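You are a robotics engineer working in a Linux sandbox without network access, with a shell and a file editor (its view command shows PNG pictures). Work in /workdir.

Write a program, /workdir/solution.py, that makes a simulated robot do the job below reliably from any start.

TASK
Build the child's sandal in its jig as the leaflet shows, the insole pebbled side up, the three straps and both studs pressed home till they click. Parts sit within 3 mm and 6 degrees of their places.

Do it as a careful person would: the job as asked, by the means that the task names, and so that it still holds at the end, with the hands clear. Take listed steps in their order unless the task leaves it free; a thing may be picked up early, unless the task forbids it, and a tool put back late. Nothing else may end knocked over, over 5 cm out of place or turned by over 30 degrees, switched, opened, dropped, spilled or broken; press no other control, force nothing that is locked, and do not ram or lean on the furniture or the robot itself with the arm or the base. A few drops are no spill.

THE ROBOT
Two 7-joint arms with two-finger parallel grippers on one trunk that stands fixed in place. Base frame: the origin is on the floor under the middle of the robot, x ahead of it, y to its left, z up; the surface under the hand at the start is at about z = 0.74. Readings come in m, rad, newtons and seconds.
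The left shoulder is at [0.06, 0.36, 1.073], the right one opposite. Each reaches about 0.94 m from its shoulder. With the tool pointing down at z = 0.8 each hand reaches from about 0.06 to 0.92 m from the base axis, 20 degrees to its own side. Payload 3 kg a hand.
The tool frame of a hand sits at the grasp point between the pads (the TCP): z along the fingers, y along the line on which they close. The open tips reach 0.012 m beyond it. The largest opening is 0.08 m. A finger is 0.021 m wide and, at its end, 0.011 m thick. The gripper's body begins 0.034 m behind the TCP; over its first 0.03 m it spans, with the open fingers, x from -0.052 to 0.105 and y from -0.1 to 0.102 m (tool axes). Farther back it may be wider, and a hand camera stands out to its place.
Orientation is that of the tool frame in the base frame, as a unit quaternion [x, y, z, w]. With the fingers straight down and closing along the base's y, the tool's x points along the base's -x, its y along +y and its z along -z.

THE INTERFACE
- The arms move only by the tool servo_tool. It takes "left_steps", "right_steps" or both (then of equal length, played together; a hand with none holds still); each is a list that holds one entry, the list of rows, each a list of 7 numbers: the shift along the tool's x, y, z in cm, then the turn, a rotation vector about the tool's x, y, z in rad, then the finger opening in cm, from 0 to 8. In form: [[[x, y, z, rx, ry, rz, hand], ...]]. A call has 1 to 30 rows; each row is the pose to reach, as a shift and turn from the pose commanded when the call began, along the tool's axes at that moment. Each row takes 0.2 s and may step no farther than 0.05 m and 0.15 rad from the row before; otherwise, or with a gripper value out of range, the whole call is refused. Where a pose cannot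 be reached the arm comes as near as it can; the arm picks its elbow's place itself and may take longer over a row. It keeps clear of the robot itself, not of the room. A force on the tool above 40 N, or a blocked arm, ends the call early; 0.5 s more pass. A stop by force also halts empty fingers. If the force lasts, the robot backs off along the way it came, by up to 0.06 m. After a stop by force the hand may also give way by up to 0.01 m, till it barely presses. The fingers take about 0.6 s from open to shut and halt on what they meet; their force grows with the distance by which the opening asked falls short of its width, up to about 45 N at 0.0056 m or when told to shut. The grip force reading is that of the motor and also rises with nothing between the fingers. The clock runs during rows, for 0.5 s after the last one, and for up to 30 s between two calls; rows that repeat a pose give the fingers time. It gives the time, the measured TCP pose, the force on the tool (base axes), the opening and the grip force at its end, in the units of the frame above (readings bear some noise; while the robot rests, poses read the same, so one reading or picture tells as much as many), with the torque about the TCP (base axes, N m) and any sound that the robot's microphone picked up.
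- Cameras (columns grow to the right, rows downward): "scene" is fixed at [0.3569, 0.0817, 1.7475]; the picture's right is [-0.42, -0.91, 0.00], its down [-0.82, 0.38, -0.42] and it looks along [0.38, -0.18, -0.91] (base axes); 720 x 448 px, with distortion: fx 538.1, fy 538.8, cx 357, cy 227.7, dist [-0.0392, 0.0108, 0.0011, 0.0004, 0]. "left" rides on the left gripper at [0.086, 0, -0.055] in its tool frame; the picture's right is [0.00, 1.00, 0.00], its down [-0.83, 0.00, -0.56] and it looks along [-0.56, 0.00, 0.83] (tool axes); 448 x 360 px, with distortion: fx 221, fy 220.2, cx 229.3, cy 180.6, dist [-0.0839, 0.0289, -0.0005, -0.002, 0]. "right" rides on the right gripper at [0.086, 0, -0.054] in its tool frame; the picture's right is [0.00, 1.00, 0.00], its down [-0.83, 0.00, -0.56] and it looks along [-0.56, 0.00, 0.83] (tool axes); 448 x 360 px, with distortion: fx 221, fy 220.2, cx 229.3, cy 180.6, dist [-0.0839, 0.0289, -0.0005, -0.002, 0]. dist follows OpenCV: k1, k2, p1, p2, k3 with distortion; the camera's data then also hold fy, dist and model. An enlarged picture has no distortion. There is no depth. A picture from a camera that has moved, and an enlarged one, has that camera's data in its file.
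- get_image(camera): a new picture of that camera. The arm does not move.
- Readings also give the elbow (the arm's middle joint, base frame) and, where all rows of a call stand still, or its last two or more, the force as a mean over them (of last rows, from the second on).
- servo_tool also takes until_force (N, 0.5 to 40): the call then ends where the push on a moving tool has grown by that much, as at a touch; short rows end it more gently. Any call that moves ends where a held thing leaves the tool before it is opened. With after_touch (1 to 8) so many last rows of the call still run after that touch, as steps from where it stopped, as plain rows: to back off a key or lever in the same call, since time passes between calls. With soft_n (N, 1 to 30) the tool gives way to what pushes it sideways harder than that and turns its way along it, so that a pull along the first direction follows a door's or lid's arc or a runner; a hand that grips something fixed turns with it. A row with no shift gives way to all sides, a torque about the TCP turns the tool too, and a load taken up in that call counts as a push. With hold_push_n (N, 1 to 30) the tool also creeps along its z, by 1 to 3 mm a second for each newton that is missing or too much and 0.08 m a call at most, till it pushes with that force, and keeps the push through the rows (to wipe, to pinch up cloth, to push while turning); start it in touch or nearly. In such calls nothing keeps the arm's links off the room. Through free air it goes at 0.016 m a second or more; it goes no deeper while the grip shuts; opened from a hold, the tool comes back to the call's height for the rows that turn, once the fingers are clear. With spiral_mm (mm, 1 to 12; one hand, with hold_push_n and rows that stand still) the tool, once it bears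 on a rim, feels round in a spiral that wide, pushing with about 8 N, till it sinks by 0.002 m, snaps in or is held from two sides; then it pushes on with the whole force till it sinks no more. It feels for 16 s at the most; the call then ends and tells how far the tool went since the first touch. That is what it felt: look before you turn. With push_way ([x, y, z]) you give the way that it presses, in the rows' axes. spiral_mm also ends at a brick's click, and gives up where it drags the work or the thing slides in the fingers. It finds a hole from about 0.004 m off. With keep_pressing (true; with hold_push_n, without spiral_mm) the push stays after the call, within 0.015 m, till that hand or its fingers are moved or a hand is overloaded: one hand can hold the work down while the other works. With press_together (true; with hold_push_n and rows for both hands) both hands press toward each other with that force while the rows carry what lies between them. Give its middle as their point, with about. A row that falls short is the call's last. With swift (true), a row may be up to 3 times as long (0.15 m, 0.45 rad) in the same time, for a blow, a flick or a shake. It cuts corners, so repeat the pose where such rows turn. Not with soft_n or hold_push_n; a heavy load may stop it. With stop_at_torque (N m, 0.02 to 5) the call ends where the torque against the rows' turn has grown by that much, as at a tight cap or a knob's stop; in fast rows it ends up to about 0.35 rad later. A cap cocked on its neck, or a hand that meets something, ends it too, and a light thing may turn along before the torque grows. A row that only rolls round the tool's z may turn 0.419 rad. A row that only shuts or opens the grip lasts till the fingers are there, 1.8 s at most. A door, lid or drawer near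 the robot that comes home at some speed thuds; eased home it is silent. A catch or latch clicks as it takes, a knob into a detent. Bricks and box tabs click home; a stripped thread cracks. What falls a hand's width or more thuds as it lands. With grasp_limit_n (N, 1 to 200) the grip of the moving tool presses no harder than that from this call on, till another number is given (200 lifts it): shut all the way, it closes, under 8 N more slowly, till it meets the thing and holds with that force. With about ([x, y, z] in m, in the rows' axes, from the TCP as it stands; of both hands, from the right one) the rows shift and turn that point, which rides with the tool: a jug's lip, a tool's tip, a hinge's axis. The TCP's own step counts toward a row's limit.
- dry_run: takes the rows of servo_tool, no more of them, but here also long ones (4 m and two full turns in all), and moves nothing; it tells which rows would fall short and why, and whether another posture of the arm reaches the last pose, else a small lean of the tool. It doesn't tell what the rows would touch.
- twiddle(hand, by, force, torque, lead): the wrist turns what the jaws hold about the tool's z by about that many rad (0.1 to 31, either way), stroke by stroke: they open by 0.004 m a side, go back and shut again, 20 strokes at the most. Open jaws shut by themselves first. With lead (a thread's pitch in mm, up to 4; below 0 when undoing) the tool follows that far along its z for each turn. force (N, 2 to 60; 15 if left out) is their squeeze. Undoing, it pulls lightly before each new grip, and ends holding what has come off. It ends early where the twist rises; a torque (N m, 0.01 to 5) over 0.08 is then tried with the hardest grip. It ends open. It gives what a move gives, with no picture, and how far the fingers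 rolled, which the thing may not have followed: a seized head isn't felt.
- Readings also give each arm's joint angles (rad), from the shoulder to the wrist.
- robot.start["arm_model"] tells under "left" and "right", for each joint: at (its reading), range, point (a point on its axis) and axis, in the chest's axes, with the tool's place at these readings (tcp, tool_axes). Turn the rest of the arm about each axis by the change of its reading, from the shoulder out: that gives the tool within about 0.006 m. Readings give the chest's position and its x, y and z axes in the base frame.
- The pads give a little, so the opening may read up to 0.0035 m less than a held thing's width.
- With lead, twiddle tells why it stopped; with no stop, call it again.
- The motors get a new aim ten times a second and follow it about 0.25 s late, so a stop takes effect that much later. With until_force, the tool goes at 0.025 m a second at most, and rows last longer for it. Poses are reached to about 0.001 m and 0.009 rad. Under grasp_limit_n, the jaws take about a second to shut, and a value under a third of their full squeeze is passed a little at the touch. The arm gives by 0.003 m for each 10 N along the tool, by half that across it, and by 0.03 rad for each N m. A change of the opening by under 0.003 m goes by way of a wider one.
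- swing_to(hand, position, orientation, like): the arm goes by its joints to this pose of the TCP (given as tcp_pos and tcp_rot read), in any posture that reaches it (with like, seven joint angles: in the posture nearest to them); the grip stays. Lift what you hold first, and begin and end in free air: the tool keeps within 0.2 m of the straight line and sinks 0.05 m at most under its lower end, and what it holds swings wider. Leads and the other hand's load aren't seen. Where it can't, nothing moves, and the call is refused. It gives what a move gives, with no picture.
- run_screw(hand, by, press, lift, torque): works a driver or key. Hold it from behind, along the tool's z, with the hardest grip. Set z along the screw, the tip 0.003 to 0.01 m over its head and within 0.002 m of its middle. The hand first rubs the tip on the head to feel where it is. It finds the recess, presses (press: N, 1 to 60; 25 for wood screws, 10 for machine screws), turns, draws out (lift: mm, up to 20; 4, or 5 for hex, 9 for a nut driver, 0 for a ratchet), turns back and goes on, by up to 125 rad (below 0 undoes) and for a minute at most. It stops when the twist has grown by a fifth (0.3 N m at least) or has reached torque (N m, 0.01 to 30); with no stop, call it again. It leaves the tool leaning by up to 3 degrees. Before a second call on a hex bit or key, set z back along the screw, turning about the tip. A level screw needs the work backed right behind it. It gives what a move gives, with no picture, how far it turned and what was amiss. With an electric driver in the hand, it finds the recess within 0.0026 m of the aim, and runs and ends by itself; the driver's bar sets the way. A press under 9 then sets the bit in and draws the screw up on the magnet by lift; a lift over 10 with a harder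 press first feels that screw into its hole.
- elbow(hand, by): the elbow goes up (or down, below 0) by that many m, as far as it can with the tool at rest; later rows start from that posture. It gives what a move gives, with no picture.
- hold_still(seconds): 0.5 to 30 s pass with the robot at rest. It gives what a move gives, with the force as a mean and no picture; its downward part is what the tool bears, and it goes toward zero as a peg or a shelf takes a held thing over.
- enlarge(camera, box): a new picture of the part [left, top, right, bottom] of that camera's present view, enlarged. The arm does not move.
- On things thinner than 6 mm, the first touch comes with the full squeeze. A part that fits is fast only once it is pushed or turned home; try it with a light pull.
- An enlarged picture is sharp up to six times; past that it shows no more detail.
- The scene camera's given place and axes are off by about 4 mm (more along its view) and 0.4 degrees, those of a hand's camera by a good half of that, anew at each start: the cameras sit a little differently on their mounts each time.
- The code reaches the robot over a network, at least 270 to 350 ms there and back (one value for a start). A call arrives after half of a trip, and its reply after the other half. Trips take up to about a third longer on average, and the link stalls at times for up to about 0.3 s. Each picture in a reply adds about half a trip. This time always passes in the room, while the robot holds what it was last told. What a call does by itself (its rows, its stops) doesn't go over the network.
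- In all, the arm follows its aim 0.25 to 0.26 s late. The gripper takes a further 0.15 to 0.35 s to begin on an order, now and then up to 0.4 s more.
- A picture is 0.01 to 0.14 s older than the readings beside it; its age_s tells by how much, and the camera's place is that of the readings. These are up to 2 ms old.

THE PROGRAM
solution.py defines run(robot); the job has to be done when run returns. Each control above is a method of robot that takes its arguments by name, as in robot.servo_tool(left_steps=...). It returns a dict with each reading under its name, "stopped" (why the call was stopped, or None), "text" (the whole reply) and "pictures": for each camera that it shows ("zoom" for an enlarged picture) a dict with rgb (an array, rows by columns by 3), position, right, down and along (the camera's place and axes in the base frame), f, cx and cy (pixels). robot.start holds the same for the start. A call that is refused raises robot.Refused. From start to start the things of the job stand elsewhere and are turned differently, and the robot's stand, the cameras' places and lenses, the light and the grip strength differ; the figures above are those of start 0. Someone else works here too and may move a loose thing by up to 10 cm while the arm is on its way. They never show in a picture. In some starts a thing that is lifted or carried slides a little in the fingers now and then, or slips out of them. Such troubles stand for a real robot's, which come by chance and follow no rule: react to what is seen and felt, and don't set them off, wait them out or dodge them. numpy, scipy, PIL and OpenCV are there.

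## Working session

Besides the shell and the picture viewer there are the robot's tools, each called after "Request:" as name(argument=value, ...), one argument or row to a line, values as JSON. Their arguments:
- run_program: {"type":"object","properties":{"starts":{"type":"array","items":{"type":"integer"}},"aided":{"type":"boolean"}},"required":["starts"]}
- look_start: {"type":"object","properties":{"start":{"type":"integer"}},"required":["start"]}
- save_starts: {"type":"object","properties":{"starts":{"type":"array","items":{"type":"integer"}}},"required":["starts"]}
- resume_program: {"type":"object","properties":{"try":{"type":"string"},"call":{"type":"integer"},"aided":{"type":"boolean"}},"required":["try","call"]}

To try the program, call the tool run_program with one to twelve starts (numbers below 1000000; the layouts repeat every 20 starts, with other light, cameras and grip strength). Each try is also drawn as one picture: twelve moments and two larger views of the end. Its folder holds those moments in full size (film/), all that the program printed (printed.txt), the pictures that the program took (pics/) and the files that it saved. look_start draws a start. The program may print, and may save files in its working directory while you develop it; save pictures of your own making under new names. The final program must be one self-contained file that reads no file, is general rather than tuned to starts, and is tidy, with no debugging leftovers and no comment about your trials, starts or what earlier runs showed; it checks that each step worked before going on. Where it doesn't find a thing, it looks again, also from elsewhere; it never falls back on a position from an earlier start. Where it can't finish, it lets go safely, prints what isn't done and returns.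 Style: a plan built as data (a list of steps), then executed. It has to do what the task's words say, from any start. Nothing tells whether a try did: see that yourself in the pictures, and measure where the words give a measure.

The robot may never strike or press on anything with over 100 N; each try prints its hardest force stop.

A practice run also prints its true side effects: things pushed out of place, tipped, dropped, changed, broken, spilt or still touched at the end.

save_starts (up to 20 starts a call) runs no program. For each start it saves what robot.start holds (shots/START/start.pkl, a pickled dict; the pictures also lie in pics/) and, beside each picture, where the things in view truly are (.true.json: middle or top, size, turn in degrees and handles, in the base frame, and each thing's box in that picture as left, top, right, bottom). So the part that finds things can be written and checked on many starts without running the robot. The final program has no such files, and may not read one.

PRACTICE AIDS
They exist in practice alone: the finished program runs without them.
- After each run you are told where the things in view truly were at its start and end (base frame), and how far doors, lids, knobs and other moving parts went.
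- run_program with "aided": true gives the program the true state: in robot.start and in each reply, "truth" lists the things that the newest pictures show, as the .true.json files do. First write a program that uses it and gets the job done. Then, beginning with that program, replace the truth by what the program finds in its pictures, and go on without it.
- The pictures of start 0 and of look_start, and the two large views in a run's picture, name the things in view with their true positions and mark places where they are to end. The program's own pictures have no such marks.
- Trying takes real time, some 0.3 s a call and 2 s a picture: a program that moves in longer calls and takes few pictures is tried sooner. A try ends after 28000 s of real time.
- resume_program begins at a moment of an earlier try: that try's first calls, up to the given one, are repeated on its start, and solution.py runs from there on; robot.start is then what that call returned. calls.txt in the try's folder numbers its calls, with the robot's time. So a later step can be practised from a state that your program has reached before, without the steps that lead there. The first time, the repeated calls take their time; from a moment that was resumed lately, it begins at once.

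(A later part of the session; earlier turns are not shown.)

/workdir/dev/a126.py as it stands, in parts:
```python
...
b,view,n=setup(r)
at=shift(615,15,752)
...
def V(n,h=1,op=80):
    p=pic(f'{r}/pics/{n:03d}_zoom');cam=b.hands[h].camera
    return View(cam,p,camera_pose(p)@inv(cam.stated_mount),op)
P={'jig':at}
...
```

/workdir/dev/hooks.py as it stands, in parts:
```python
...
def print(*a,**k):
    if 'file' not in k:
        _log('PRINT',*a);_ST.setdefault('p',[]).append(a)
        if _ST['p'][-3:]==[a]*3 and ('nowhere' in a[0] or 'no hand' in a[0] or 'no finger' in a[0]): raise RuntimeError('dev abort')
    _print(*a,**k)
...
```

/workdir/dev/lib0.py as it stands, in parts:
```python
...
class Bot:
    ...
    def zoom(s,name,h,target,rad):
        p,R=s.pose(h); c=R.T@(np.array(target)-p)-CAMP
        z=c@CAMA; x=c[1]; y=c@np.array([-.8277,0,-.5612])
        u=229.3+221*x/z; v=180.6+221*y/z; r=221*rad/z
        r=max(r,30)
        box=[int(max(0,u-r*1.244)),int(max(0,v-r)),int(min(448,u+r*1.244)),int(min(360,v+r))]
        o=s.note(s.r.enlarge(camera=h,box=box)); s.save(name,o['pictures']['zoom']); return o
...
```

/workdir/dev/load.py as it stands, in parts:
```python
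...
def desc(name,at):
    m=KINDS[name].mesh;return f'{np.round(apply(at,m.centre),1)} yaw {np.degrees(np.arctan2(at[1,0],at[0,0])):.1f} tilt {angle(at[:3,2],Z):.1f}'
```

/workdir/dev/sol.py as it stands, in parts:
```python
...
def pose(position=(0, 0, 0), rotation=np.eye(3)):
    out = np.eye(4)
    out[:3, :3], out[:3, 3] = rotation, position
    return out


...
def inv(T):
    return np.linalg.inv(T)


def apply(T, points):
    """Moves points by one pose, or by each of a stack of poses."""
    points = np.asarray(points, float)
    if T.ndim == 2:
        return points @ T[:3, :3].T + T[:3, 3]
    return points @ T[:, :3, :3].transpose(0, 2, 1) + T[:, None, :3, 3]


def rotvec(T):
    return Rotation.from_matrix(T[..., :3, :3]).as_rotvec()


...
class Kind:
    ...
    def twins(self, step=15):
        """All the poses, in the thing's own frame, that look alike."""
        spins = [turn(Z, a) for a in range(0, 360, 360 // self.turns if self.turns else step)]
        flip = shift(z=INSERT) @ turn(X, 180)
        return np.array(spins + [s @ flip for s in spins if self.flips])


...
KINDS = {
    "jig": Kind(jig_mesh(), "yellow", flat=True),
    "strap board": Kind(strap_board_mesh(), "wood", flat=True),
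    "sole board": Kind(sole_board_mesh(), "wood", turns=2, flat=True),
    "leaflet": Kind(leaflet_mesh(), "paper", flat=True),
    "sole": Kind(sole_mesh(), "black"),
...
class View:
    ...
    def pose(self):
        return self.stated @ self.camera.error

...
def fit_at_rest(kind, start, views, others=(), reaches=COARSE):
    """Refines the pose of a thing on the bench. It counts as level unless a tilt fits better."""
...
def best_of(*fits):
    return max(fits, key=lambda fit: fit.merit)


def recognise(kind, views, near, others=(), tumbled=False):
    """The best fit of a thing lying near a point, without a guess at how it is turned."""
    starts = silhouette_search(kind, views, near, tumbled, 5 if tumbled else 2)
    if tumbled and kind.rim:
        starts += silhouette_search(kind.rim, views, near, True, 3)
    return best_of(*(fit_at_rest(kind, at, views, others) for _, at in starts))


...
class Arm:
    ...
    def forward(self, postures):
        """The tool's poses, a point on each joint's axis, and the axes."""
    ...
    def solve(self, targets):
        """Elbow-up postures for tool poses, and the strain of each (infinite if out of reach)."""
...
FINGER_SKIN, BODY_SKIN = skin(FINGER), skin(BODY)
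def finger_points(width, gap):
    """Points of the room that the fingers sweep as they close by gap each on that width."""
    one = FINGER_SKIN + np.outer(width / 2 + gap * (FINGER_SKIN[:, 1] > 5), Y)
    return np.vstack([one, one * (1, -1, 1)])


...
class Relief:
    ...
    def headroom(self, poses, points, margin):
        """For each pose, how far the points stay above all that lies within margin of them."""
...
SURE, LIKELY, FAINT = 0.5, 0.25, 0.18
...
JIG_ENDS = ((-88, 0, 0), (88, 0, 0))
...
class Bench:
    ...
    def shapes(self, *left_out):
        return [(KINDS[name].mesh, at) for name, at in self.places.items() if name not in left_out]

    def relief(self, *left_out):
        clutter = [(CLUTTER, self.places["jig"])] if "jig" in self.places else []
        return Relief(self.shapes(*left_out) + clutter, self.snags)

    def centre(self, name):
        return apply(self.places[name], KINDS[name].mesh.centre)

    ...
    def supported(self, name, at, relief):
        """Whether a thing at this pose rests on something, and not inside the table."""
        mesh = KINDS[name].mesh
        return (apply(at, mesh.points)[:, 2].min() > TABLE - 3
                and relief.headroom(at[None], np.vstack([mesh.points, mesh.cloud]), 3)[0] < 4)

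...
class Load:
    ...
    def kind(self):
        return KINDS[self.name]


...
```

View /workdir/pics/m126b.png

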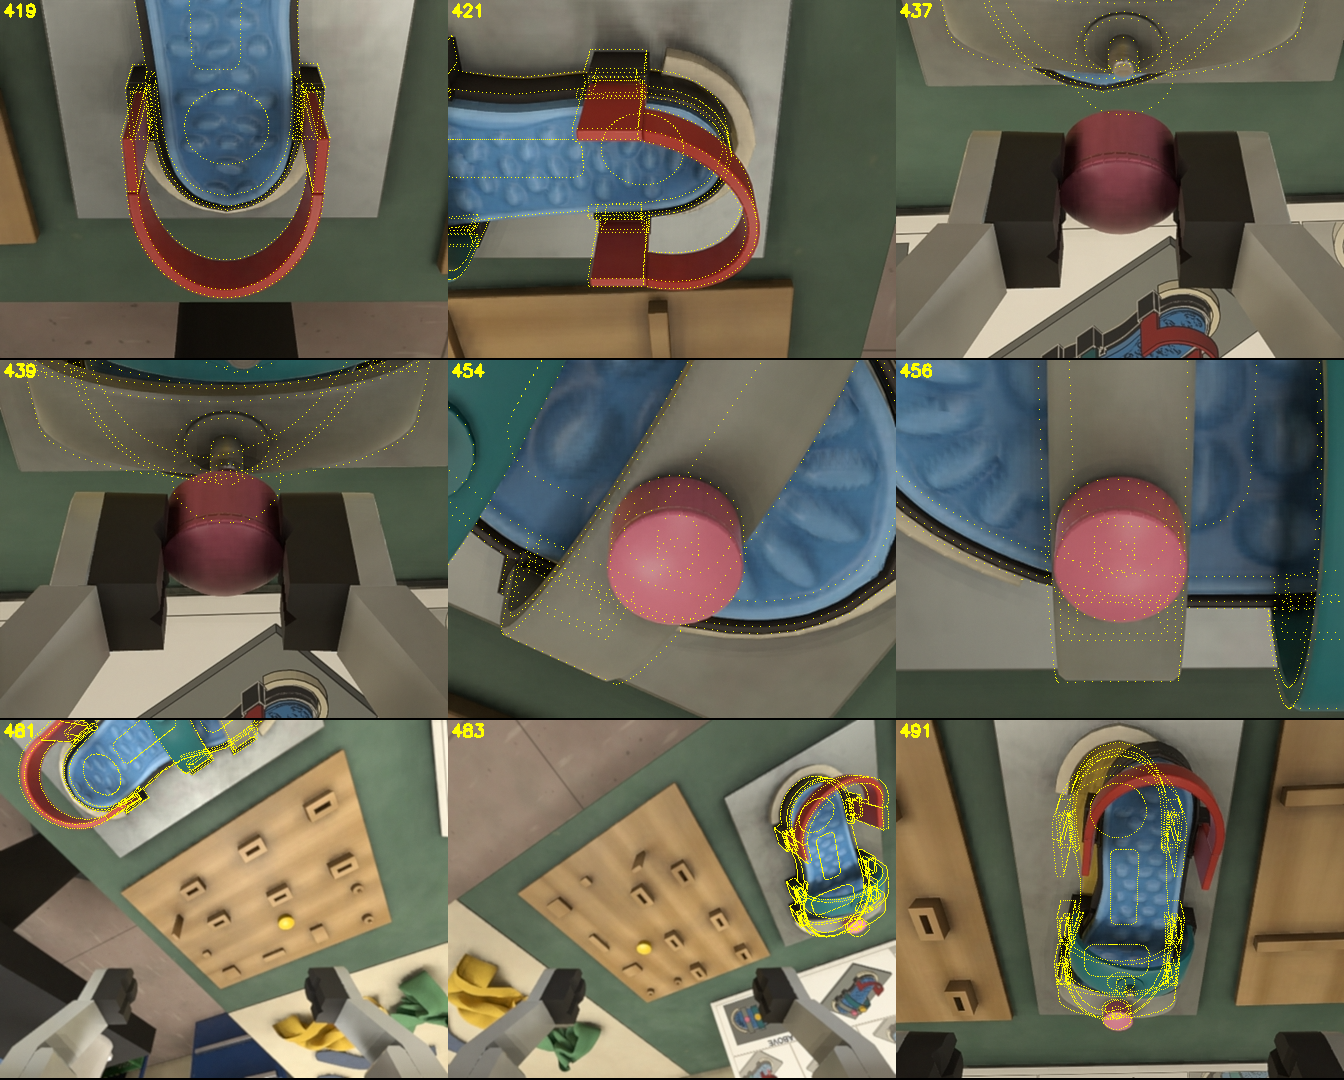

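```bash
cd /workdir/dev && export OMP_NUM_THREADS=1 OPENBLAS_NUM_THREADS=1 && sed -n 424,447p ../runs/050_start126/calls.txt | tr '\n' ';'; cat > b126.py <<'E'
from a126 import *
for n in (472,474,476,479,481,483,485,489,491,493,496):
    v=V(n);T=v.tool
    print(n,T[:3,3],'x',T[:3,0],'z',T[:3,2],*[f'{h.side[0]} {h.arm.solve(T[None])[0][0]} {h.arm.solve(T[None])[1][0]:.1f}' for h in b.hands[1:]],f'left {b.hands[0].arm.solve(T[None])[1][0]:.1f}',v.rgb.shape)
print(b.hands[1].arm.low,b.hands[1].arm.high)
E
python3 b126.py; ls ../runs/050_start126/pics | grep -E '^48[4-9]|^49[0-2]'
```

```text
424 753.6 s enlarge;425 757.0 s swing_to;426 757.4 s enlarge;427 764.2 s swing_to;428 764.5 s enlarge;429 767.7 s swing_to;430 771.0 s swing_to;431 771.4 s enlarge;432 774.1 s swing_to;433 774.5 s enlarge;434 778.0 s swing_to;435 778.3 s enlarge;436 781.3 s swing_to;437 781.6 s enlarge;438 785.8 s swing_to;439 788.9 s swing_to;440 789.3 s enlarge;441 792.3 s swing_to;442 792.6 s enlarge;443 797.7 s swing_to;444 798.0 s enlarge;445 807.4 s swing_to;446 809.2 s servo_tool;447 809.5 s enlarge;0 0.7224495078258193 [615.21  15.44 752.  ] [ 1.16 -0.73 -3.44]
1 0.7653474704634637 [615.    16.01 752.  ] [ 0.93 -1.82  0.5 ]
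472 [ 560.8  -179.    856.95] x [-0.5  -0.87 -0.  ] z [ 0. -0. -1.] r [ 0.34  0.31  0.    2.29 -0.    0.54 -0.7 ] 0.0 left inf (358, 448, 3)
474 [ 582.39 -173.1   856.89] x [ 0.87 -0.5  -0.  ] z [-0.  0. -1.] r [ 0.34  0.36  0.    2.21  0.    0.58 -2.28] 0.0 left 0.0 (358, 448, 3)
476 [ 554.55 -157.05  856.26] x [-0.87  0.5  -0.  ] z [ 0. -0. -1.] r [ 0.39  0.31  0.    2.28 -0.01  0.55  0.92] 0.0 left 0.0 (358, 448, 3)
479 [ 576.88 -151.05  856.52] x [ 0.5   0.87 -0.  ] z [-0. -0. -1.] r [ 0.38  0.36  0.    2.19 -0.    0.58 -3.8 ] inf left 0.0 (358, 448, 3)
481 [607.46 -97.33 951.7 ] x [0.5  0.87 0.  ] z [-0.  0. -1.] r [ 0.44  0.31  0.    1.98  0.    0.85 -3.74] inf left 0.0 (358, 448, 3)
483 [ 501.8  -126.9   951.44] x [-0.87  0.5   0.  ] z [-0.  0. -1.] r [0.48 0.03 0.   2.37 0.   0.74 1.01] 0.0 left 0.0 (358, 448, 3)
485 [ 605.3  -208.25  835.55] x [-0.5   0.87  0.  ] z [-0.  0. -1.] r [0.27 0.43 0.   2.16 0.   0.55 1.32] 0.0 left 0.5 (358, 448, 3)
489 [ 613.2  -254.88  854.69] x [-0.87 -0.5   0.  ] z [-0.  0. -1.] r [ 0.18  0.38  0.    2.17  0.    0.59 -0.33] 0.0 left inf (358, 448, 3)
491 [548.29  14.6  941.33] x [-1. -0.  0.] z [-0. -0. -1.] r [ 0.65  0.35  0.    1.95 -0.    0.85  0.66] 0.0 left 0.0 (358, 448, 3)
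493 [647.53 -41.42 941.45] x [ 0.5  -0.87 -0.  ] z [-0.  0. -1.] r [ 0.49  0.5   0.    1.71  0.    0.93 -1.6 ] 0.0 left inf (358, 448, 3)
496 [ 626.19 -245.46  836.98] x [-0.59  0.81  0.  ] z [ 0.  0. -1.] r [0.19 0.45 0.   2.12 0.   0.57 1.14] 0.0 left inf (358, 448, 3)
[-2.71 -1.58 -2.71  0.68 -2.71 -0.1  -3.5 ] [2.71 1.58 2.71 2.89 2.71 2.97 1.93]
485_zoom.json
485_zoom.png
489_zoom.json
489_zoom.png
491_zoom.json
491_zoom.png
```

```bash
cd /workdir/dev && export OMP_NUM_THREADS=1 OPENBLAS_NUM_THREADS=1 && cat > c126.py <<'E'
from a126 import *
b.places.update({k:v for k,v in P.items() if k!='yellow stud'})
rel=b.relief()
L=b.hands[0];L.asked=80
pts=np.vstack([BODY_SKIN[::3],finger_points(80,8)[::5]])
T=[V(n,0).tool for n in (479,481,483,485)]+[L.park]
for a,c in list(zip(T,T[1:]))[1:]:
    q=L.arm.solve(np.array([a,c]))[0];print(q)
    path=L.arm.forward(np.linspace(*q,40))[0]
    if c is L.park:
      for t,h,h0 in list(zip(path,rel.headroom(path,pts,18),rel.headroom(path,pts,0)))[:20]: print(t[:3,3],t[:3,0],t[:3,2],round(h),round(h0))
    print('min',rel.headroom(path,pts,18).min())
E
python3 c126.py; grep -l swing -r ../runs/04[4-8]*/dev.txt | head -3; ls ../runs/04[0-8]*/rec.pkl | wc -l
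```

```text
0 0.7224495078258193 [615.21  15.44 752.  ] [ 1.16 -0.73 -3.44]
1 0.7653474704634637 [615.    16.01 752.  ] [ 0.93 -1.82  0.5 ]
[[ 0.69  0.63  0.01  1.47 -0.01  1.05 -1.39]
 [ 0.82  0.45  0.01  1.76 -0.01  0.94  0.32]]
min 173.07622847581376
[[ 0.82  0.45  0.01  1.76 -0.01  0.94  0.32]
 [ 0.8   1.1   0.01  0.93 -0.01  1.11 -0.24]]
min 84.83483016301511
[[ 0.8   1.1   0.01  0.93 -0.01  1.11 -0.24]
 [-0.55 -0.44  0.01  2.72  0.01  0.86 -0.54]]
[ 604.84 -207.84  836.88] [-0.5   0.87  0.  ] [-0.  0. -1.] 85 85
[ 621.37 -186.4   847.12] [-0.52  0.85  0.  ] [-0.  0. -1.] 95 95
[ 636.7  -164.14  857.23] [-0.54  0.84  0.  ] [-0.  0. -1.] 105 105
[ 650.79 -141.14  867.21] [-0.56  0.83  0.  ] [-0.  0. -1.] 115 115
[ 663.59 -117.48  877.02] [-0.59  0.81  0.  ] [-0.  0. -1.] 116 125
[675.07 -93.24 886.64] [-0.61  0.79  0.  ] [-0.  0. -1.] 114 123
[685.21 -68.49 896.07] [-0.63  0.78  0.  ] [-0.  0. -1.] 109 125
[693.99 -43.32 905.28] [-0.65  0.76  0.  ] [-0.  0. -1.] 118 132
[701.37 -17.81 914.25] [-0.67  0.74  0.  ] [-0.  0. -1.] 104 143
[707.36   7.95 922.96] [-0.69  0.73  0.  ] [-0.  0. -1.] 99 108
[711.95  33.88 931.4 ] [-0.71  0.71  0.  ] [-0. -0. -1.] 99 102
[715.14  59.9  939.56] [-0.73  0.69  0.  ] [-0. -0. -1.] 107 107
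[716.93  85.91 947.4 ] [-0.74  0.67  0.  ] [-0. -0. -1.] 115 133
[717.32 111.85 954.93] [-0.76  0.65  0.  ] [-0. -0. -1.] 140 167
[716.35 137.62 962.11] [-0.78  0.63  0.  ] [-0. -0. -1.] 181 194
[714.03 163.14 968.95] [-0.8   0.61  0.  ] [-0. -0. -1.] 204 217
[710.38 188.34 975.42] [-0.81  0.58  0.  ] [-0. -0. -1.] 223 223
[705.45 213.15 981.5 ] [-0.83  0.56  0.  ] [-0. -0. -1.] 229 229
[699.25 237.48 987.2 ] [-0.84  0.54  0.  ] [-0. -0. -1.] 235 235
[691.84 261.26 992.49] [-0.86  0.52  0.  ] [-0. -0. -1.] 240 240
min 84.83483016301511
../runs/044_start88/dev.txt
14
```

```bash
cd /workdir && cat > solution.py <<'E'
import numpy as np
from scipy.spatial.transform import Rotation
def run(robot):
    def show(tag,r):
        print(tag,r.get('clock'),r.get('stopped'),'L',r['left_tcp_pos'],r['left_joint angles'],r['left_elbow'],'R',r['right_tcp_pos'],r['right_joint angles'])
        p=robot.get_image(camera='scene')
        print('   ',[t for t in p.get('truth',[]) if 'sandal sole' in str(t) or 'heel strap' in str(t)])
    def q(x):
        x=np.array([*x,0.]);x/=np.linalg.norm(x);z=np.array([0,0,-1.])
        return Rotation.from_matrix(np.c_[x,np.cross(z,x),z]).as_quat().tolist()
    show('start',robot.start)
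    r=robot.swing_to(hand='left',position=[.38,.55,1.0],orientation=[0,1,0,0],like=[-0.55,-0.44,0.01,2.72,0.01,0.86,-0.54]);print(r['text'][:300]);show('parked',r)
    r=robot.swing_to(hand='right',position=[.6132,-.25488,.85469],orientation=q((-.866,-.5)),like=[0.18,0.38,0,2.17,0,0.59,-0.33]);show('stud',r)
    r=robot.swing_to(hand='right',position=[.54829,.0146,.94133],orientation=[0,1,0,0],like=[0.65,0.35,0,1.95,0,0.85,0.66]);show('sole',r)
E
```

```text
(no output)
```

Request:
resume_program(
  try="050_start126",
  call=437,
  aided=true,
)

```text
start 126: the program ran to its end; ended at 789 s after 7 calls; force stops 0; side effects: none; picture: runs/051_start126/film.png
truly, at the start (base frame, m): sandal jig middle [0.615, 0.015, 0.751], turned -90.0 degrees; sandal sole middle [0.599, 0.177, 0.769], turned -87.0 degrees; heel ring middle [0.505, -0.305, 0.76], turned -88.0 degrees; heel core middle [0.493, -0.246, 0.76], turned -88.0 degrees; shank middle [0.585, -0.302, 0.76], turned -88.0 degrees; ball cushion middle [0.662, -0.294, 0.76], turned -88.0 degrees; sandal insole middle [0.594, 0.302, 0.762], turned -87.0 degrees; toe strap middle [0.708, -0.125, 0.774], turned 16.0 degrees; instep strap middle [0.647, -0.217, 0.782], turned 173.0 degrees; heel strap middle [0.678, -0.411, 0.752], turned 3.0 degrees; pink stud middle [0.804, -0.313, 0.746], turned -16.0 degrees; yellow stud middle [0.569, -0.166, 0.754], turned -121.0 degrees; sole board middle [0.597, 0.238, 0.749], turned -87.0 degrees; strap board middle [0.607, -0.211, 0.766], turned -88.0 degrees; sandal leaflet middle [0.92, -0.011, 0.873], turned -88.0 degrees; yellow duster middle [0.601, -0.574, 0.754]
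truly, at the end (base frame, m): sandal jig middle [0.615, 0.015, 0.751], turned -90.0 degrees; sandal sole middle [0.615, 0.015, 0.763], turned -90.0 degrees; sandal insole middle [0.615, 0.015, 0.772], turned -90.0 degrees; toe strap middle [0.669, 0.014, 0.788], turned 89.0 degrees; instep strap middle [0.629, 0.017, 0.796], turned -90.0 degrees; heel strap middle [0.536, 0.016, 0.791], turned -90.0 degrees; pink stud middle [0.669, 0.014, 0.814], turned -9.0 degrees; yellow stud middle [0.627, -0.246, 0.754], turned -136.0 degrees; yellow-banded insole pair middle [0.494, 0.62, 0.749], turned -177.0 degrees; sole board middle [0.597, 0.238, 0.749], turned -87.0 degrees; strap board middle [0.607, -0.211, 0.766], turned -88.0 degrees; green-banded insole pair middle [0.588, 0.62, 0.749], turned 178.0 degrees; sandal leaflet middle [0.92, -0.011, 0.873], turned -88.0 degrees; orange-banded insole pair middle [0.682, 0.62, 0.749], turned -178.0 degrees; sample box right inner wall middle [0.589, 0.803, 0.741], turned to 0.0 degrees (shut 90.0, open 0.0); sample label middle [0.783, 0.605, 0.815], turned -90.0 degrees
truly, parts that move: sample box right inner wall turns from 90 (shut) to 0 (open) degrees: 0 at the start, 0 to 0 on the way, 0 at the end
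start 777.0 None L [0.6048, -0.2081, 0.8373] [0.787, 1.1, 0.037, 0.939, -0.037, 1.103, -0.229] [0.282, 0.1353, 1.1416] R [0.3801, -0.5502, 1.0001] [-0.511, -0.447, -0.024, 2.724, -0.016, 0.859, -0.518]
    [{'name': 'sandal sole', 'centre': [0.615, 0.015, 0.763], 'size': [0.091, 0.208, 0.022], 'yaw': -90.0, 'tilt': 0, 'foot_top_z': [0.752, 0.774]}, {'name': 'heel strap', 'centre': [0.536, 0.016, 0.791], 'size': [0.066, 0.059, 0.058], 'yaw': -90.0, 'tilt': 0, 'foot_top_z': [0.762, 0.82]}]
clock: 781.5
left_tcp_pos: [0.3799, 0.5497, 1.0001]
left_tcp_rot: [0.001, 1.0, 0.0, 0.0]
left_ft_force: [-0.2, 0.2, -0.4]
left_wrist_torque: [0.0, 0.01, -0.01]
left_opening: 0.0795
left_grasp_force: 0.0
left_joint angles: [-0.518, -0.445, -0.016, 2.723, -0.01, 0.864, -0.527]
left_elbow: [0.0061, 0.3
parked 781.5 None L [0.3799, 0.5497, 1.0001] [-0.518, -0.445, -0.016, 2.723, -0.01, 0.864, -0.527] [0.0061, 0.3316, 1.3912] R [0.3802, -0.55, 1.0] [-0.51, -0.445, -0.028, 2.723, -0.014, 0.862, -0.525]
    [{'name': 'sandal sole', 'centre': [0.615, 0.015, 0.763], 'size': [0.091, 0.208, 0.022], 'yaw': -90.0, 'tilt': 0, 'foot_top_z': [0.752, 0.774]}, {'name': 'heel strap', 'centre': [0.536, 0.016, 0.791], 'size': [0.066, 0.059, 0.058], 'yaw': -90.0, 'tilt': 0, 'foot_top_z': [0.762, 0.82]}]
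stud 785.2 None L [0.38, 0.5495, 1.0001] [-0.518, -0.445, -0.016, 2.723, -0.012, 0.866, -0.527] [0.0061, 0.3316, 1.3912] R [0.6131, -0.2556, 0.8547] [0.188, 0.379, -0.003, 2.175, 0.007, 0.588, -0.34]
    [{'name': 'sandal sole', 'centre': [0.615, 0.015, 0.763], 'size': [0.091, 0.208, 0.022], 'yaw': -90.0, 'tilt': 0, 'foot_top_z': [0.752, 0.774]}, {'name': 'heel strap', 'centre': [0.536, 0.016, 0.791], 'size': [0.066, 0.059, 0.058], 'yaw': -90.0, 'tilt': 0, 'foot_top_z': [0.762, 0.82]}]
sole 788.2 None L [0.3798, 0.5498, 1.0] [-0.518, -0.445, -0.016, 2.723, -0.012, 0.866, -0.529] [0.0061, 0.3316, 1.3912] R [0.5478, 0.0142, 0.9419] [0.616, 0.347, 0.042, 1.95, -0.028, 0.845, 0.675]
    [{'name': 'sandal sole', 'centre': [0.615, 0.015, 0.763], 'size': [0.091, 0.208, 0.022], 'yaw': -90.0, 'tilt': 0, 'foot_top_z': [0.752, 0.774]}, {'name': 'heel strap', 'centre': [0.536, 0.016, 0.791], 'size': [0.066, 0.059, 0.058], 'yaw': -90.0, 'tilt': 0, 'foot_top_z': [0.762, 0.82]}]
```

```bash
cd /workdir && cp dev/final_049.py solution.py
```

```text
(no output)
```

```bash
cd /workdir && python3 - <<'E'
import pickle,glob,os
for r in sorted(glob.glob('runs/04[48]*/rec.pkl'))[:3]:
    d=os.path.dirname(r);f=open(r,'rb');rec=[]
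    while True:
        try: n,kw,x=pickle.load(f)
        except Exception: break
        rec.append((n,isinstance(x,str),None if isinstance(x,str) else x.get('clock'),'' if isinstance(x,str) else x['text'][-160:]))
    en=[k for k,x in enumerate(rec) if x[0]=='enlarge']
    pics=sorted(int(os.path.basename(p).split('_')[0]) for p in glob.glob(d+'/pics/*zoom.png'))
    print(d,len(en),len(pics),'refused',sum(x[1] for x in rec),'calls',len(rec)-1,len(open(d+'/calls.txt').readlines()))
    shown=0
    for a,b,p,q in zip(en,en[1:],pics,pics[1:]):
        if q-p!=b-a and shown<5:
            shown+=1;print('  gap',q-p-(b-a),[(x[0][:5],x[1],x[2]) for x in rec[a:b+1]][:8])
E
cat runs/051_start126/calls.txt | tail -12; ls runs/051_start126/pics | head -20
```

```text
runs/044_start88 91 91 refused 1 calls 230 758
  gap 1 [('enlar', False, None), ('swing', False, 1040.1), ('enlar', False, None)]
  gap 1 [('enlar', False, None), ('servo', False, 1090.8), ('swing', False, 1094.2), ('servo', False, 1095.7), ('enlar', False, None)]
  gap 1 [('enlar', False, None), ('swing', False, 1155.1), ('enlar', False, None)]
  gap 1 [('enlar', False, None), ('swing', False, 1217.5), ('enlar', False, None)]
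  gap 1 [('enlar', False, None), ('servo', False, 1278.9), ('swing', False, 1282.3), ('servo', False, 1286.0), ('enlar', False, None)]
runs/048_start105 68 68 refused 0 calls 118 118
  gap 1 [('enlar', False, None), ('swing', False, 11.1), ('swing', False, 12.9), ('enlar', False, None)]
  gap 1 [('enlar', False, None), ('swing', False, 17.2), ('enlar', False, None)]
  gap 1 [('enlar', False, None), ('swing', False, 23.0), ('enlar', False, None)]
  gap 1 [('enlar', False, None), ('swing', False, 30.2), ('enlar', False, None)]
  gap 1 [('enlar', False, None), ('swing', False, 36.2), ('enlar', False, None)]
runs/048_start108 66 66 refused 0 calls 113 113
  gap 1 [('enlar', False, None), ('swing', False, 10.8), ('swing', False, 12.7), ('enlar', False, None)]
  gap 1 [('enlar', False, None), ('swing', False, 17.8), ('enlar', False, None)]
  gap 1 [('enlar', False, None), ('swing', False, 24.0), ('enlar', False, None)]
  gap 1 [('enlar', False, None), ('swing', False, 31.2), ('enlar', False, None)]
  gap 1 [('enlar', False, None), ('swing', False, 37.0), ('enlar', False, None)]
433 769.8 s enlarge
434 773.4 s swing_to
435 773.7 s enlarge
436 776.6 s swing_to
437 777.0 s enlarge
438 777.5 s get_image
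439 781.5 s swing_to
440 781.9 s get_image
441 785.2 s swing_to
442 785.5 s get_image
443 788.2 s swing_to
444 788.5 s get_image
487_zoom.json
487_zoom.png
488_scene.json
488_scene.png
490_scene.json
490_scene.png
492_scene.json
492_scene.png
494_scene.json
494_scene.png
```

```bash
cd /workdir && cp -r src dev/src_bak_050 && sed -n 1,60p src/20_shapes.py; sed -n 258,401p src/30_vision.py
```

```text
# ---------------------------------------------------------------- shapes

class Mesh:
    """Solids lofted through loops of points. `solids` have the thing's colour, `trim` may not."""

    def __init__(self, solids, trim=()):
        points, faces, own = [], [], 0
        for number, (loops, endless) in enumerate([*solids, *trim]):
            loops = np.asarray(loops, float)
            corners = loops.reshape(-1, 3)
            tris = self._triangles(*loops.shape[:2], endless)
            if np.linalg.det(corners[tris] - corners.mean(0)).sum() < 0:
                tris = tris[:, ::-1]
            faces.append(tris + sum(map(len, points)))
            points.append(corners)
            own += len(tris) * (number < len(solids))
        self.points, self.faces = np.vstack(points), np.vstack(faces)
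        tris = self.points[self.faces]
        normals = np.cross(tris[:, 1] - tris[:, 0], tris[:, 2] - tris[:, 0])
        self.normals = unit(normals)

        sides = {}
        for number, face in enumerate(self.faces.tolist()):
            for a, b in zip(face, face[1:] + face[:1]):
                sides.setdefault((min(a, b), max(a, b)), []).append(number)
        edges = np.array([(*ends, both[0], both[-1]) for ends, both in sides.items()])
        bend = angle(self.normals[edges[:, 2]], self.normals[edges[:, 3]])
        self.edges, self.sharp = edges[bend > 0.5], bend[bend > 0.5] > 40
        self.own_edge = self.edges[:, 2] < own

        rng = np.random.default_rng(0)
        area = np.linalg.norm(normals[:own], axis=1)
        chosen = rng.choice(own, 2500, p=area / area.sum())
        self.cloud = np.einsum("nk,nkd->nd", rng.dirichlet(np.ones(3), 2500), tris[chosen])
        self.centre = (self.cloud.min(0) + self.cloud.max(0)) / 2
        self.radius = np.linalg.norm(self.cloud - self.centre, axis=1).max()
        self.extent = np.linalg.norm(self.points - self.centre, axis=1).max()

    @staticmethod
    def _triangles(count, size, endless):
        ids = np.arange(count * size).reshape(count, size)
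        quads = [(ids[i, j - 1], ids[i, j], ids[(i + 1) % count, j], ids[(i + 1) % count, j - 1])
                 for i in range(count if endless else count - 1) for j in range(size)]
        for cap in () if endless else (ids[0, ::-1], ids[-1]):
            quads += [(cap[j], cap[j + 1], cap[-j - 2], cap[-j - 1]) for j in range(size // 2 - 1)]
        return np.array([t for a, b, c, d in quads for t in ((a, b, c), (a, c, d))])

    def hides(self, eye, points, slack=0.5):
        """Which points this mesh hides from the eye; all in the mesh's own frame."""
        rays = points - eye
        hidden = np.zeros(len(points), bool)
        near = np.linalg.norm(np.cross(unit(rays), self.centre - eye), axis=1) < self.extent
        if near.any():
            tris = self.points[self.faces] - eye
            basis = np.linalg.inv(tris[np.linalg.det(tris) < -1e-3]).astype(np.float32)
            a, b, c = (rays[near].astype(np.float32) @ basis[:, :, k].T for k in range(3))
            beyond = 1 + slack / np.linalg.norm(rays[near], axis=1, keepdims=True)
            hidden[near] = ((a > 0) & (b > 0) & (c > 0) & (a + b + c > beyond)).any(1)
def agreement(view, kind, at, others=()):
    """The share of the outline that lies on edges, times the share of the surface in colour.
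    In its pocket the shank also has to shine, as the empty pocket has the same outline."""
    edges = match_edges(view, kind, at, 1.5, others)
    cloud = kind.mesh.cloud[:500]
    cloud = apply(at, cloud[~kind.mesh.hides(apply(inv(at), view.eye), cloud)])
    cloud = cloud[view.unhidden(cloud, others)]
    if edges is None or edges.outline.sum() < 12 or edges.share < 0.2 or len(cloud) < 10:
        return None
    tolerance = 0.35 + 0.6 * pixel_size(view, apply(at, kind.mesh.centre))
    on_edge = edges.found * np.exp(-(edges.misfit(at)[0] / tolerance) ** 2)
    coloured = sample(view.mask(kind.colour, True), view.project(cloud)).mean()
    to_pocket = [apply(base, (*POCKETS["shank"], BED)) - apply(at, kind.mesh.centre)
                 for mesh, base in others if mesh is KINDS["sole"].mesh]
    if kind.colour == "steel" and any(np.linalg.norm(way) < 9 for way in to_pocket):
        coloured = min(coloured, 3 * sample(view.mask("shine"), view.project(cloud)).mean())
    return float(np.average(on_edge, weights=edges.outline + 0.3) * min(1, coloured / 0.7)
                 * min(1, 0.4 + 1.5 * edges.share))


def attitudes(kind, tumbled):
    """Orientations to try: standing or lying as usual, or tumbled any way."""
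    ups = [Z]
    if tumbled and not kind.flat:
        for tilt in range(15, 91 if kind.flips else 181, 15):
            count = max(1, round(18 * np.sin(np.radians(tilt))))
            ups += [apply(turn(Z, 360 * k / count) @ turn(X, tilt), Z) for k in range(count)]
    step = 15 if len(ups) > 1 else 5
    swing = 180 // kind.turns if kind.turns else 1
    spins = [turn(Z, a) for a in range(-swing, swing, step)]
    turned = (np.array(spins)[:, None] @ np.array([aligned(up, Z) for up in ups])).reshape(-1, 4, 4)
    return turned[turned[:, 2, 0] > 0.6] if kind.colour == "ridge" else turned


def silhouette_scores(kind, view, near, turned):
    """How well a thing's silhouette in each attitude fills its colour in a view. Gives the scores
    on a grid that faces the camera, and a function that takes offsets from `near` to its cells."""
    mesh, size = kind.mesh, 56
    cell, distance = mesh.radius / 12, np.linalg.norm(near - view.eye)
    frame = aligned(Z, near - view.eye)[:3, :3].astype(np.float32)

    def cells(offsets):
        local = offsets.astype(np.float32) @ frame
        return local[..., :2] / (cell * (1 + local[..., 2:] / distance)) + size // 2

    grid = np.stack(np.meshgrid(np.arange(size), np.arange(size)), -1) - size // 2
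    pixels = view.project(near + cell * grid @ frame[:, :2].T)
    blur = max(0.3, 0.4 * cell / abs(pixel_size(view, near)))
    mask = sample(cv2.GaussianBlur(view.mask(kind.colour), (0, 0), blur), pixels)
    known = sample(view.mask("open"), pixels) * view.inside(pixels)
    filled = np.rint(cells(apply(turned, mesh.cloud[:1200] - mesh.centre))).astype(int)
    stamps = np.zeros((len(turned), size, size), np.uint8)
    stamps[np.arange(len(turned))[:, None], filled[..., 1], filled[..., 0]] = 1
    rings = cv2.dilate(stamps.reshape(-1, size), np.ones((5, 5), np.uint8))
    rings = rings.reshape(stamps.shape) - stamps
    inner, outer = (k / k.sum((1, 2), np.float32, keepdims=True) for k in (stamps, rings))
    spectrum = fft.rfft2(fft.ifftshift(mask * known + 0.3 * (1 - known)).astype(np.float32))
    return fft.irfft2(np.conj(fft.rfft2(inner - outer)) * spectrum), cells


def silhouette_search(kind, views, near, tumbled, count):
    """The poses near a point whose silhouettes best fill the thing's colour in all the views."""
    mesh, turned = kind.mesh, attitudes(kind, tumbled)
    if len(turned) > 150:
        peaks = [sum(silhouette_scores(kind, view, near, some)[0].max((1, 2)) for view in views)
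                 for some in np.array_split(turned, len(turned) // 150)]
        turned = turned[np.argsort(-np.concatenate(peaks))[:150]]
    scored = [silhouette_scores(kind, view, near, turned) for view in views]
    across, ranked = mesh.radius / 12 * np.arange(-13, 14), []
    for k, attitude in enumerate(turned):
        lowest = apply(attitude, mesh.points - mesh.centre)[:, 2].min()
        heights = TABLE + np.array([0] if kind.flat else [0, 8, 17, 26, 34]) - lowest - near[2]
        moves = np.stack(np.meshgrid(across, across, heights), -1).reshape(-1, 3)
        total = sum(sample(scores[k], cells(moves)) for scores, cells in scored) / len(views)
        at = pose(near + moves[total.argmax()]) @ attitude @ pose(-mesh.centre)
        ranked.append((total.max(), at))
    distinct = []
    for score, at in sorted(ranked, key=lambda item: -item[0]):
        if len(distinct) < count and all(mismatch(kind, at, b)[1] > 25 for _, b in distinct):
            distinct.append((score, at))
    return distinct


def mismatch(kind, a, b):
    """How far apart two poses of a thing are, in position and in angle, allowing for symmetry."""
    twins = b @ kind.twins(step=360)
    if kind.turns:
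        turned = np.degrees(np.linalg.norm(rotvec(inv(a) @ twins), axis=1)).min()
    else:
        turned = angle(a[:3, 2], twins[:, :3, 2]).min()
    return np.linalg.norm(apply(a, kind.mesh.centre) - apply(b, kind.mesh.centre)), turned


def fit_at_rest(kind, start, views, others=(), reaches=COARSE):
    """Refines the pose of a thing on the bench. It counts as level unless a tilt fits better."""
    if kind.flat:
        return refine(kind, start, views, others, SLIDING, [3 * r for r in reaches[:3]] + [*FINE])
    fit = refine(kind, start, views, others, LOOSE, reaches)
    for at, steps in ((fit.pose, FINE), (start, reaches)):
        up = at[:3, 2] * (np.sign(at[2, 2]) if kind.flips else 1)
        if angle(up, Z) < 35 and not fit.level:
            upright = nudge(at, np.r_[0, 0, 0, rotvec(aligned(up, Z))], apply(at, kind.mesh.centre))
            fit = best_of(fit, refine(kind, upright, views, others, LEVEL, steps))
    return fit


def best_of(*fits):
    return max(fits, key=lambda fit: fit.merit)


def recognise(kind, views, near, others=(), tumbled=False):
    """The best fit of a thing lying near a point, without a guess at how it is turned."""
    starts = silhouette_search(kind, views, near, tumbled, 5 if tumbled else 2)
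    if tumbled and kind.rim:
        starts += silhouette_search(kind.rim, views, near, True, 3)
    return best_of(*(fit_at_rest(kind, at, views, others) for _, at in starts))


def likely_spots(kind, views, covered, inset):
    """Places where the views show a patch of a thing's colour and size, but for the parts of the
    pictures that are covered by the given (mesh, pose) things. `inset` tells how far points lie
    within the edges of the bench; patches are cut in two there."""
    cell, mesh = 3.0, kind.mesh
    height, width = TABLE + 8 + (mesh.centre[2] - mesh.cloud[:, 2].min()), mesh.radius / cell
    grid = np.stack(np.meshgrid(np.arange(250, 1100, cell), np.arange(-750, 750, cell), [height],
                                indexing="ij"), -1)[:, :, 0]
    votes, voters = 0.0, 0.0
    for view in views:
        pixels = view.project(grid)
        known = sample(view.mask("open"), pixels) * view.inside(pixels)
        coloured = known * sample(view.mask(kind.colour) * view.beside(covered), pixels)
        beneath = view.eye + (grid - view.eye) * (TABLE - view.eye[2]) / (height - view.eye[2])
        patches = ndimage.binary_opening((coloured > 0.5) & (np.abs(inset(beneath)) > 7))
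        labels = ndimage.label(patches)[0]
        too_large = np.bincount(labels.ravel()) > 8 * (width + 2) ** 2
        too_large[0] = False
        votes = votes + coloured * ~ndimage.binary_dilation(too_large[labels], iterations=4)
        voters = voters + known
    share = votes / (voters + 1)
    patch = ndimage.gaussian_filter(share, 0.45 * width) - ndimage.gaussian_filter(share, width)
    patch *= np.hypot(grid[..., 0], grid[..., 1] / 2) < 1030
    peaks = np.argwhere((patch == ndimage.maximum_filter(patch, int(1.5 * width))) & (patch > 0.01))
    spots = grid[tuple(peaks.T)]
    return spots[np.argsort(-patch[tuple(peaks.T)] * np.where(inset(spots) > -30, 1, 0.2))[:6]]
```

```bash
cd /workdir/dev && export OMP_NUM_THREADS=1 OPENBLAS_NUM_THREADS=1 && cat > d126.py <<'E'
from a126 import *
b.places.update({k:v for k,v in P.items() if k!='yellow stud'})
for ns in ((491,493),(554,556),(1558,1560)):
  views=[V(n) for n in ns]
  for name in ('sole','insole','instep strap','heel strap','toe strap'):
    t=time.time();kind,others=KINDS[name],b.shapes(name)
    fit=fit_at_rest(kind,b.places[name],views,others);g0=fit.grade
    for tumbled in (False, True):
        if fit.grade < SURE + 0.15 or not (fit.level or tumbled):
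            fit = best_of(fit, recognise(kind, views, b.centre(name), others, tumbled))
    tw=fit.pose@kind.twins();at=tw[np.linalg.norm(rotvec(tw@inv(P[name])),axis=1).argmin()]
    S=at@inv(P[name])@P['sole']
    print(ns,name,f'{g0:.2f} {fit.grade:.2f}',b.supported(name,fit.pose,b.relief(name)),desc('sole',S),apply(S-P['sole'],JIG_ENDS).ravel(),f'{time.time()-t:.1f}s',flush=True)
E
python3 d126.py
```

```text
0 0.7224495078258193 [615.21  15.44 752.  ] [ 1.16 -0.73 -3.44]
1 0.7653474704634637 [615.    16.01 752.  ] [ 0.93 -1.82  0.5 ]
(491, 493) sole 0.14 0.15 True [615.8  26.4 752.2] yaw -12.6 tilt 0.0 [  3.15  30.55 -10.82  -1.11  -8.21 -10.82] 2.7s
(491, 493) insole 0.35 0.69 True [611.9  23.7 768.8] yaw -6.5 tilt 3.2 [-2.83 18.76 10.43 -4.19 -1.29  1.3 ] 0.6s
(491, 493) instep strap 0.72 0.72 True [612.   23.4 767.7] yaw -6.6 tilt 2.7 [-2.61 18.61  8.54 -3.93 -1.77  0.86] 1.1s
(491, 493) heel strap 0.04 0.67 True [611.5  23.8 767.6] yaw -6.5 tilt 3.4 [-3.21 18.97  9.67 -4.63 -1.19 -0.38] 1.1s
(491, 493) toe strap 0.63 0.63 True [611.9  24.2 766.8] yaw -7.0 tilt 3.4 [-2.62 20.36  7.89 -4.13 -1.46 -0.15] 2.5s
(554, 556) sole 0.15 0.15 True [612.6  17.5 762.6] yaw 0.6 tilt 0.0 [-2.34  1.44 -0.37 -2.35  3.15 -0.37] 2.7s
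(554, 556) insole 0.35 0.71 True [612.8  23.6 768.6] yaw -6.3 tilt 3.4 [-1.99 18.43 10.54 -3.32 -1.05  0.77] 0.6s
(554, 556) instep strap 0.75 0.75 True [612.9  23.1 768.1] yaw -6.6 tilt 2.9 [-1.72 18.32  9.23 -3.06 -2.    0.97] 1.1s
(554, 556) heel strap 0.04 0.65 True [612.6  23.4 767.7] yaw -6.5 tilt 3.5 [-2.11 18.54  9.87 -3.54 -1.62 -0.46] 1.2s
(554, 556) toe strap 0.67 0.67 True [612.9  24.  767.4] yaw -7.1 tilt 3.4 [-1.67 20.16  8.65 -3.2  -1.71  0.33] 1.1s
(1558, 1560) sole 0.23 0.23 True [614.6  16.4 765.4] yaw -0.2 tilt 0.0 [-0.31  1.62  2.38 -0.31  0.7   2.38] 2.8s
(1558, 1560) insole 0.28 0.74 True [616.   20.2 768.8] yaw -4.8 tilt 3.1 [ 1.02 12.84  9.87  0.22 -2.06  1.82] 0.7s
(1558, 1560) instep strap 0.73 0.73 True [616.   20.  767.9] yaw -4.8 tilt 3.1 [ 1.05 12.6   9.02  0.26 -2.26  0.89] 1.1s
(1558, 1560) heel strap 0.14 0.62 True [615.6  20.3 767.3] yaw -4.8 tilt 3.6 [ 0.54 12.86  9.36 -0.36 -2.03 -0.73] 3.1s
(1558, 1560) toe strap 0.64 0.64 True [616.   21.1 767.5] yaw -5.3 tilt 4.4 [ 1.2  14.88  8.72  0.26 -1.6   0.53] 2.3s
```

```bash
cd /workdir; ls -t dev/*.py | head -30; grep -l "state" dev/*.py | head; cat $(grep -l "state" dev/*.py | grep -v -e hooks -e final -e sol.py | head -1) | head -50
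```

```text
dev/d126.py
dev/c126.py
dev/b126.py
dev/sol.py
dev/a126.py
dev/mont.py
dev/final_049.py
dev/x_cal.py
dev/cal4.py
dev/cal3.py
dev/cal2.py
dev/load.py
dev/r94.py
dev/cal1.py
dev/r108.py
dev/final_045.py
dev/x_far.py
dev/hooks.py
dev/r88e.py
dev/mc7.py
dev/r88d.py
dev/mc6.py
dev/r88c.py
dev/r88b.py
dev/mc5.py
dev/mc4.py
dev/r88.py
dev/x_mute.py
dev/x_pull.py
dev/hl4.py
dev/a126.py
dev/c4.py
dev/c5.py
dev/cal1.py
dev/e4.py
dev/ed.py
dev/f3.py
dev/fin.py
dev/final_029.py
dev/final_035.py
from cal1 import *
r='/workdir/runs/050_start126'
b,view,n=setup(r)
at=shift(615,15,752)
for h in (0,1):
    views=[view(2+10*h+k,h) for k in range(10)];cam=b.hands[h].camera
    f=refine(jig,at,views,(),SLIDING,(14,*COARSE,*FINE[2:]),cam);at=f.pose
    cam.balance(views,apply(at,BARE_PLATE));print(h,med(f),at[:3,3],cam.error[:3,3])
def V(n,h=1,op=80):
    p=pic(f'{r}/pics/{n:03d}_zoom');cam=b.hands[h].camera
    return View(cam,p,camera_pose(p)@inv(cam.stated_mount),op)
P={'jig':at}
for s in PLAN:
    if isinstance(s,Fitting): P[s.part]=P[s.base]@s.place
if __name__=='__main__':
  ims=[]
  for n in (419,421,437,439,454,456,481,483,491):
    v=V(n);im=v.rgb.copy()
    print(n,v.tool[:3,3],v.tool[:3,0],v.tool[:3,2])
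    for name in ('sole','toe strap','instep strap','heel strap','pink stud'):
        m=KINDS[name].mesh
        pts=m.contours(apply(inv(P[name]),v.eye),1.5)[0]
        for p in v.project(apply(P[name],pts)):
            if v.inside(p): im[int(p[1]),int(p[0])]=(255,255,0)
    c=np.zeros((360,448,3),np.uint8);c[:min(360,im.shape[0]),:min(448,im.shape[1])]=im[:360,:448];cv2.putText(c,str(n),(3,16),0,.55,(255,255,0),2);ims.append(c)
  cv2.imwrite('/workdir/pics/m126b.png',np.vstack([np.hstack(ims[i:i+3]) for i in (0,3,6)])[:,:,::-1])
```

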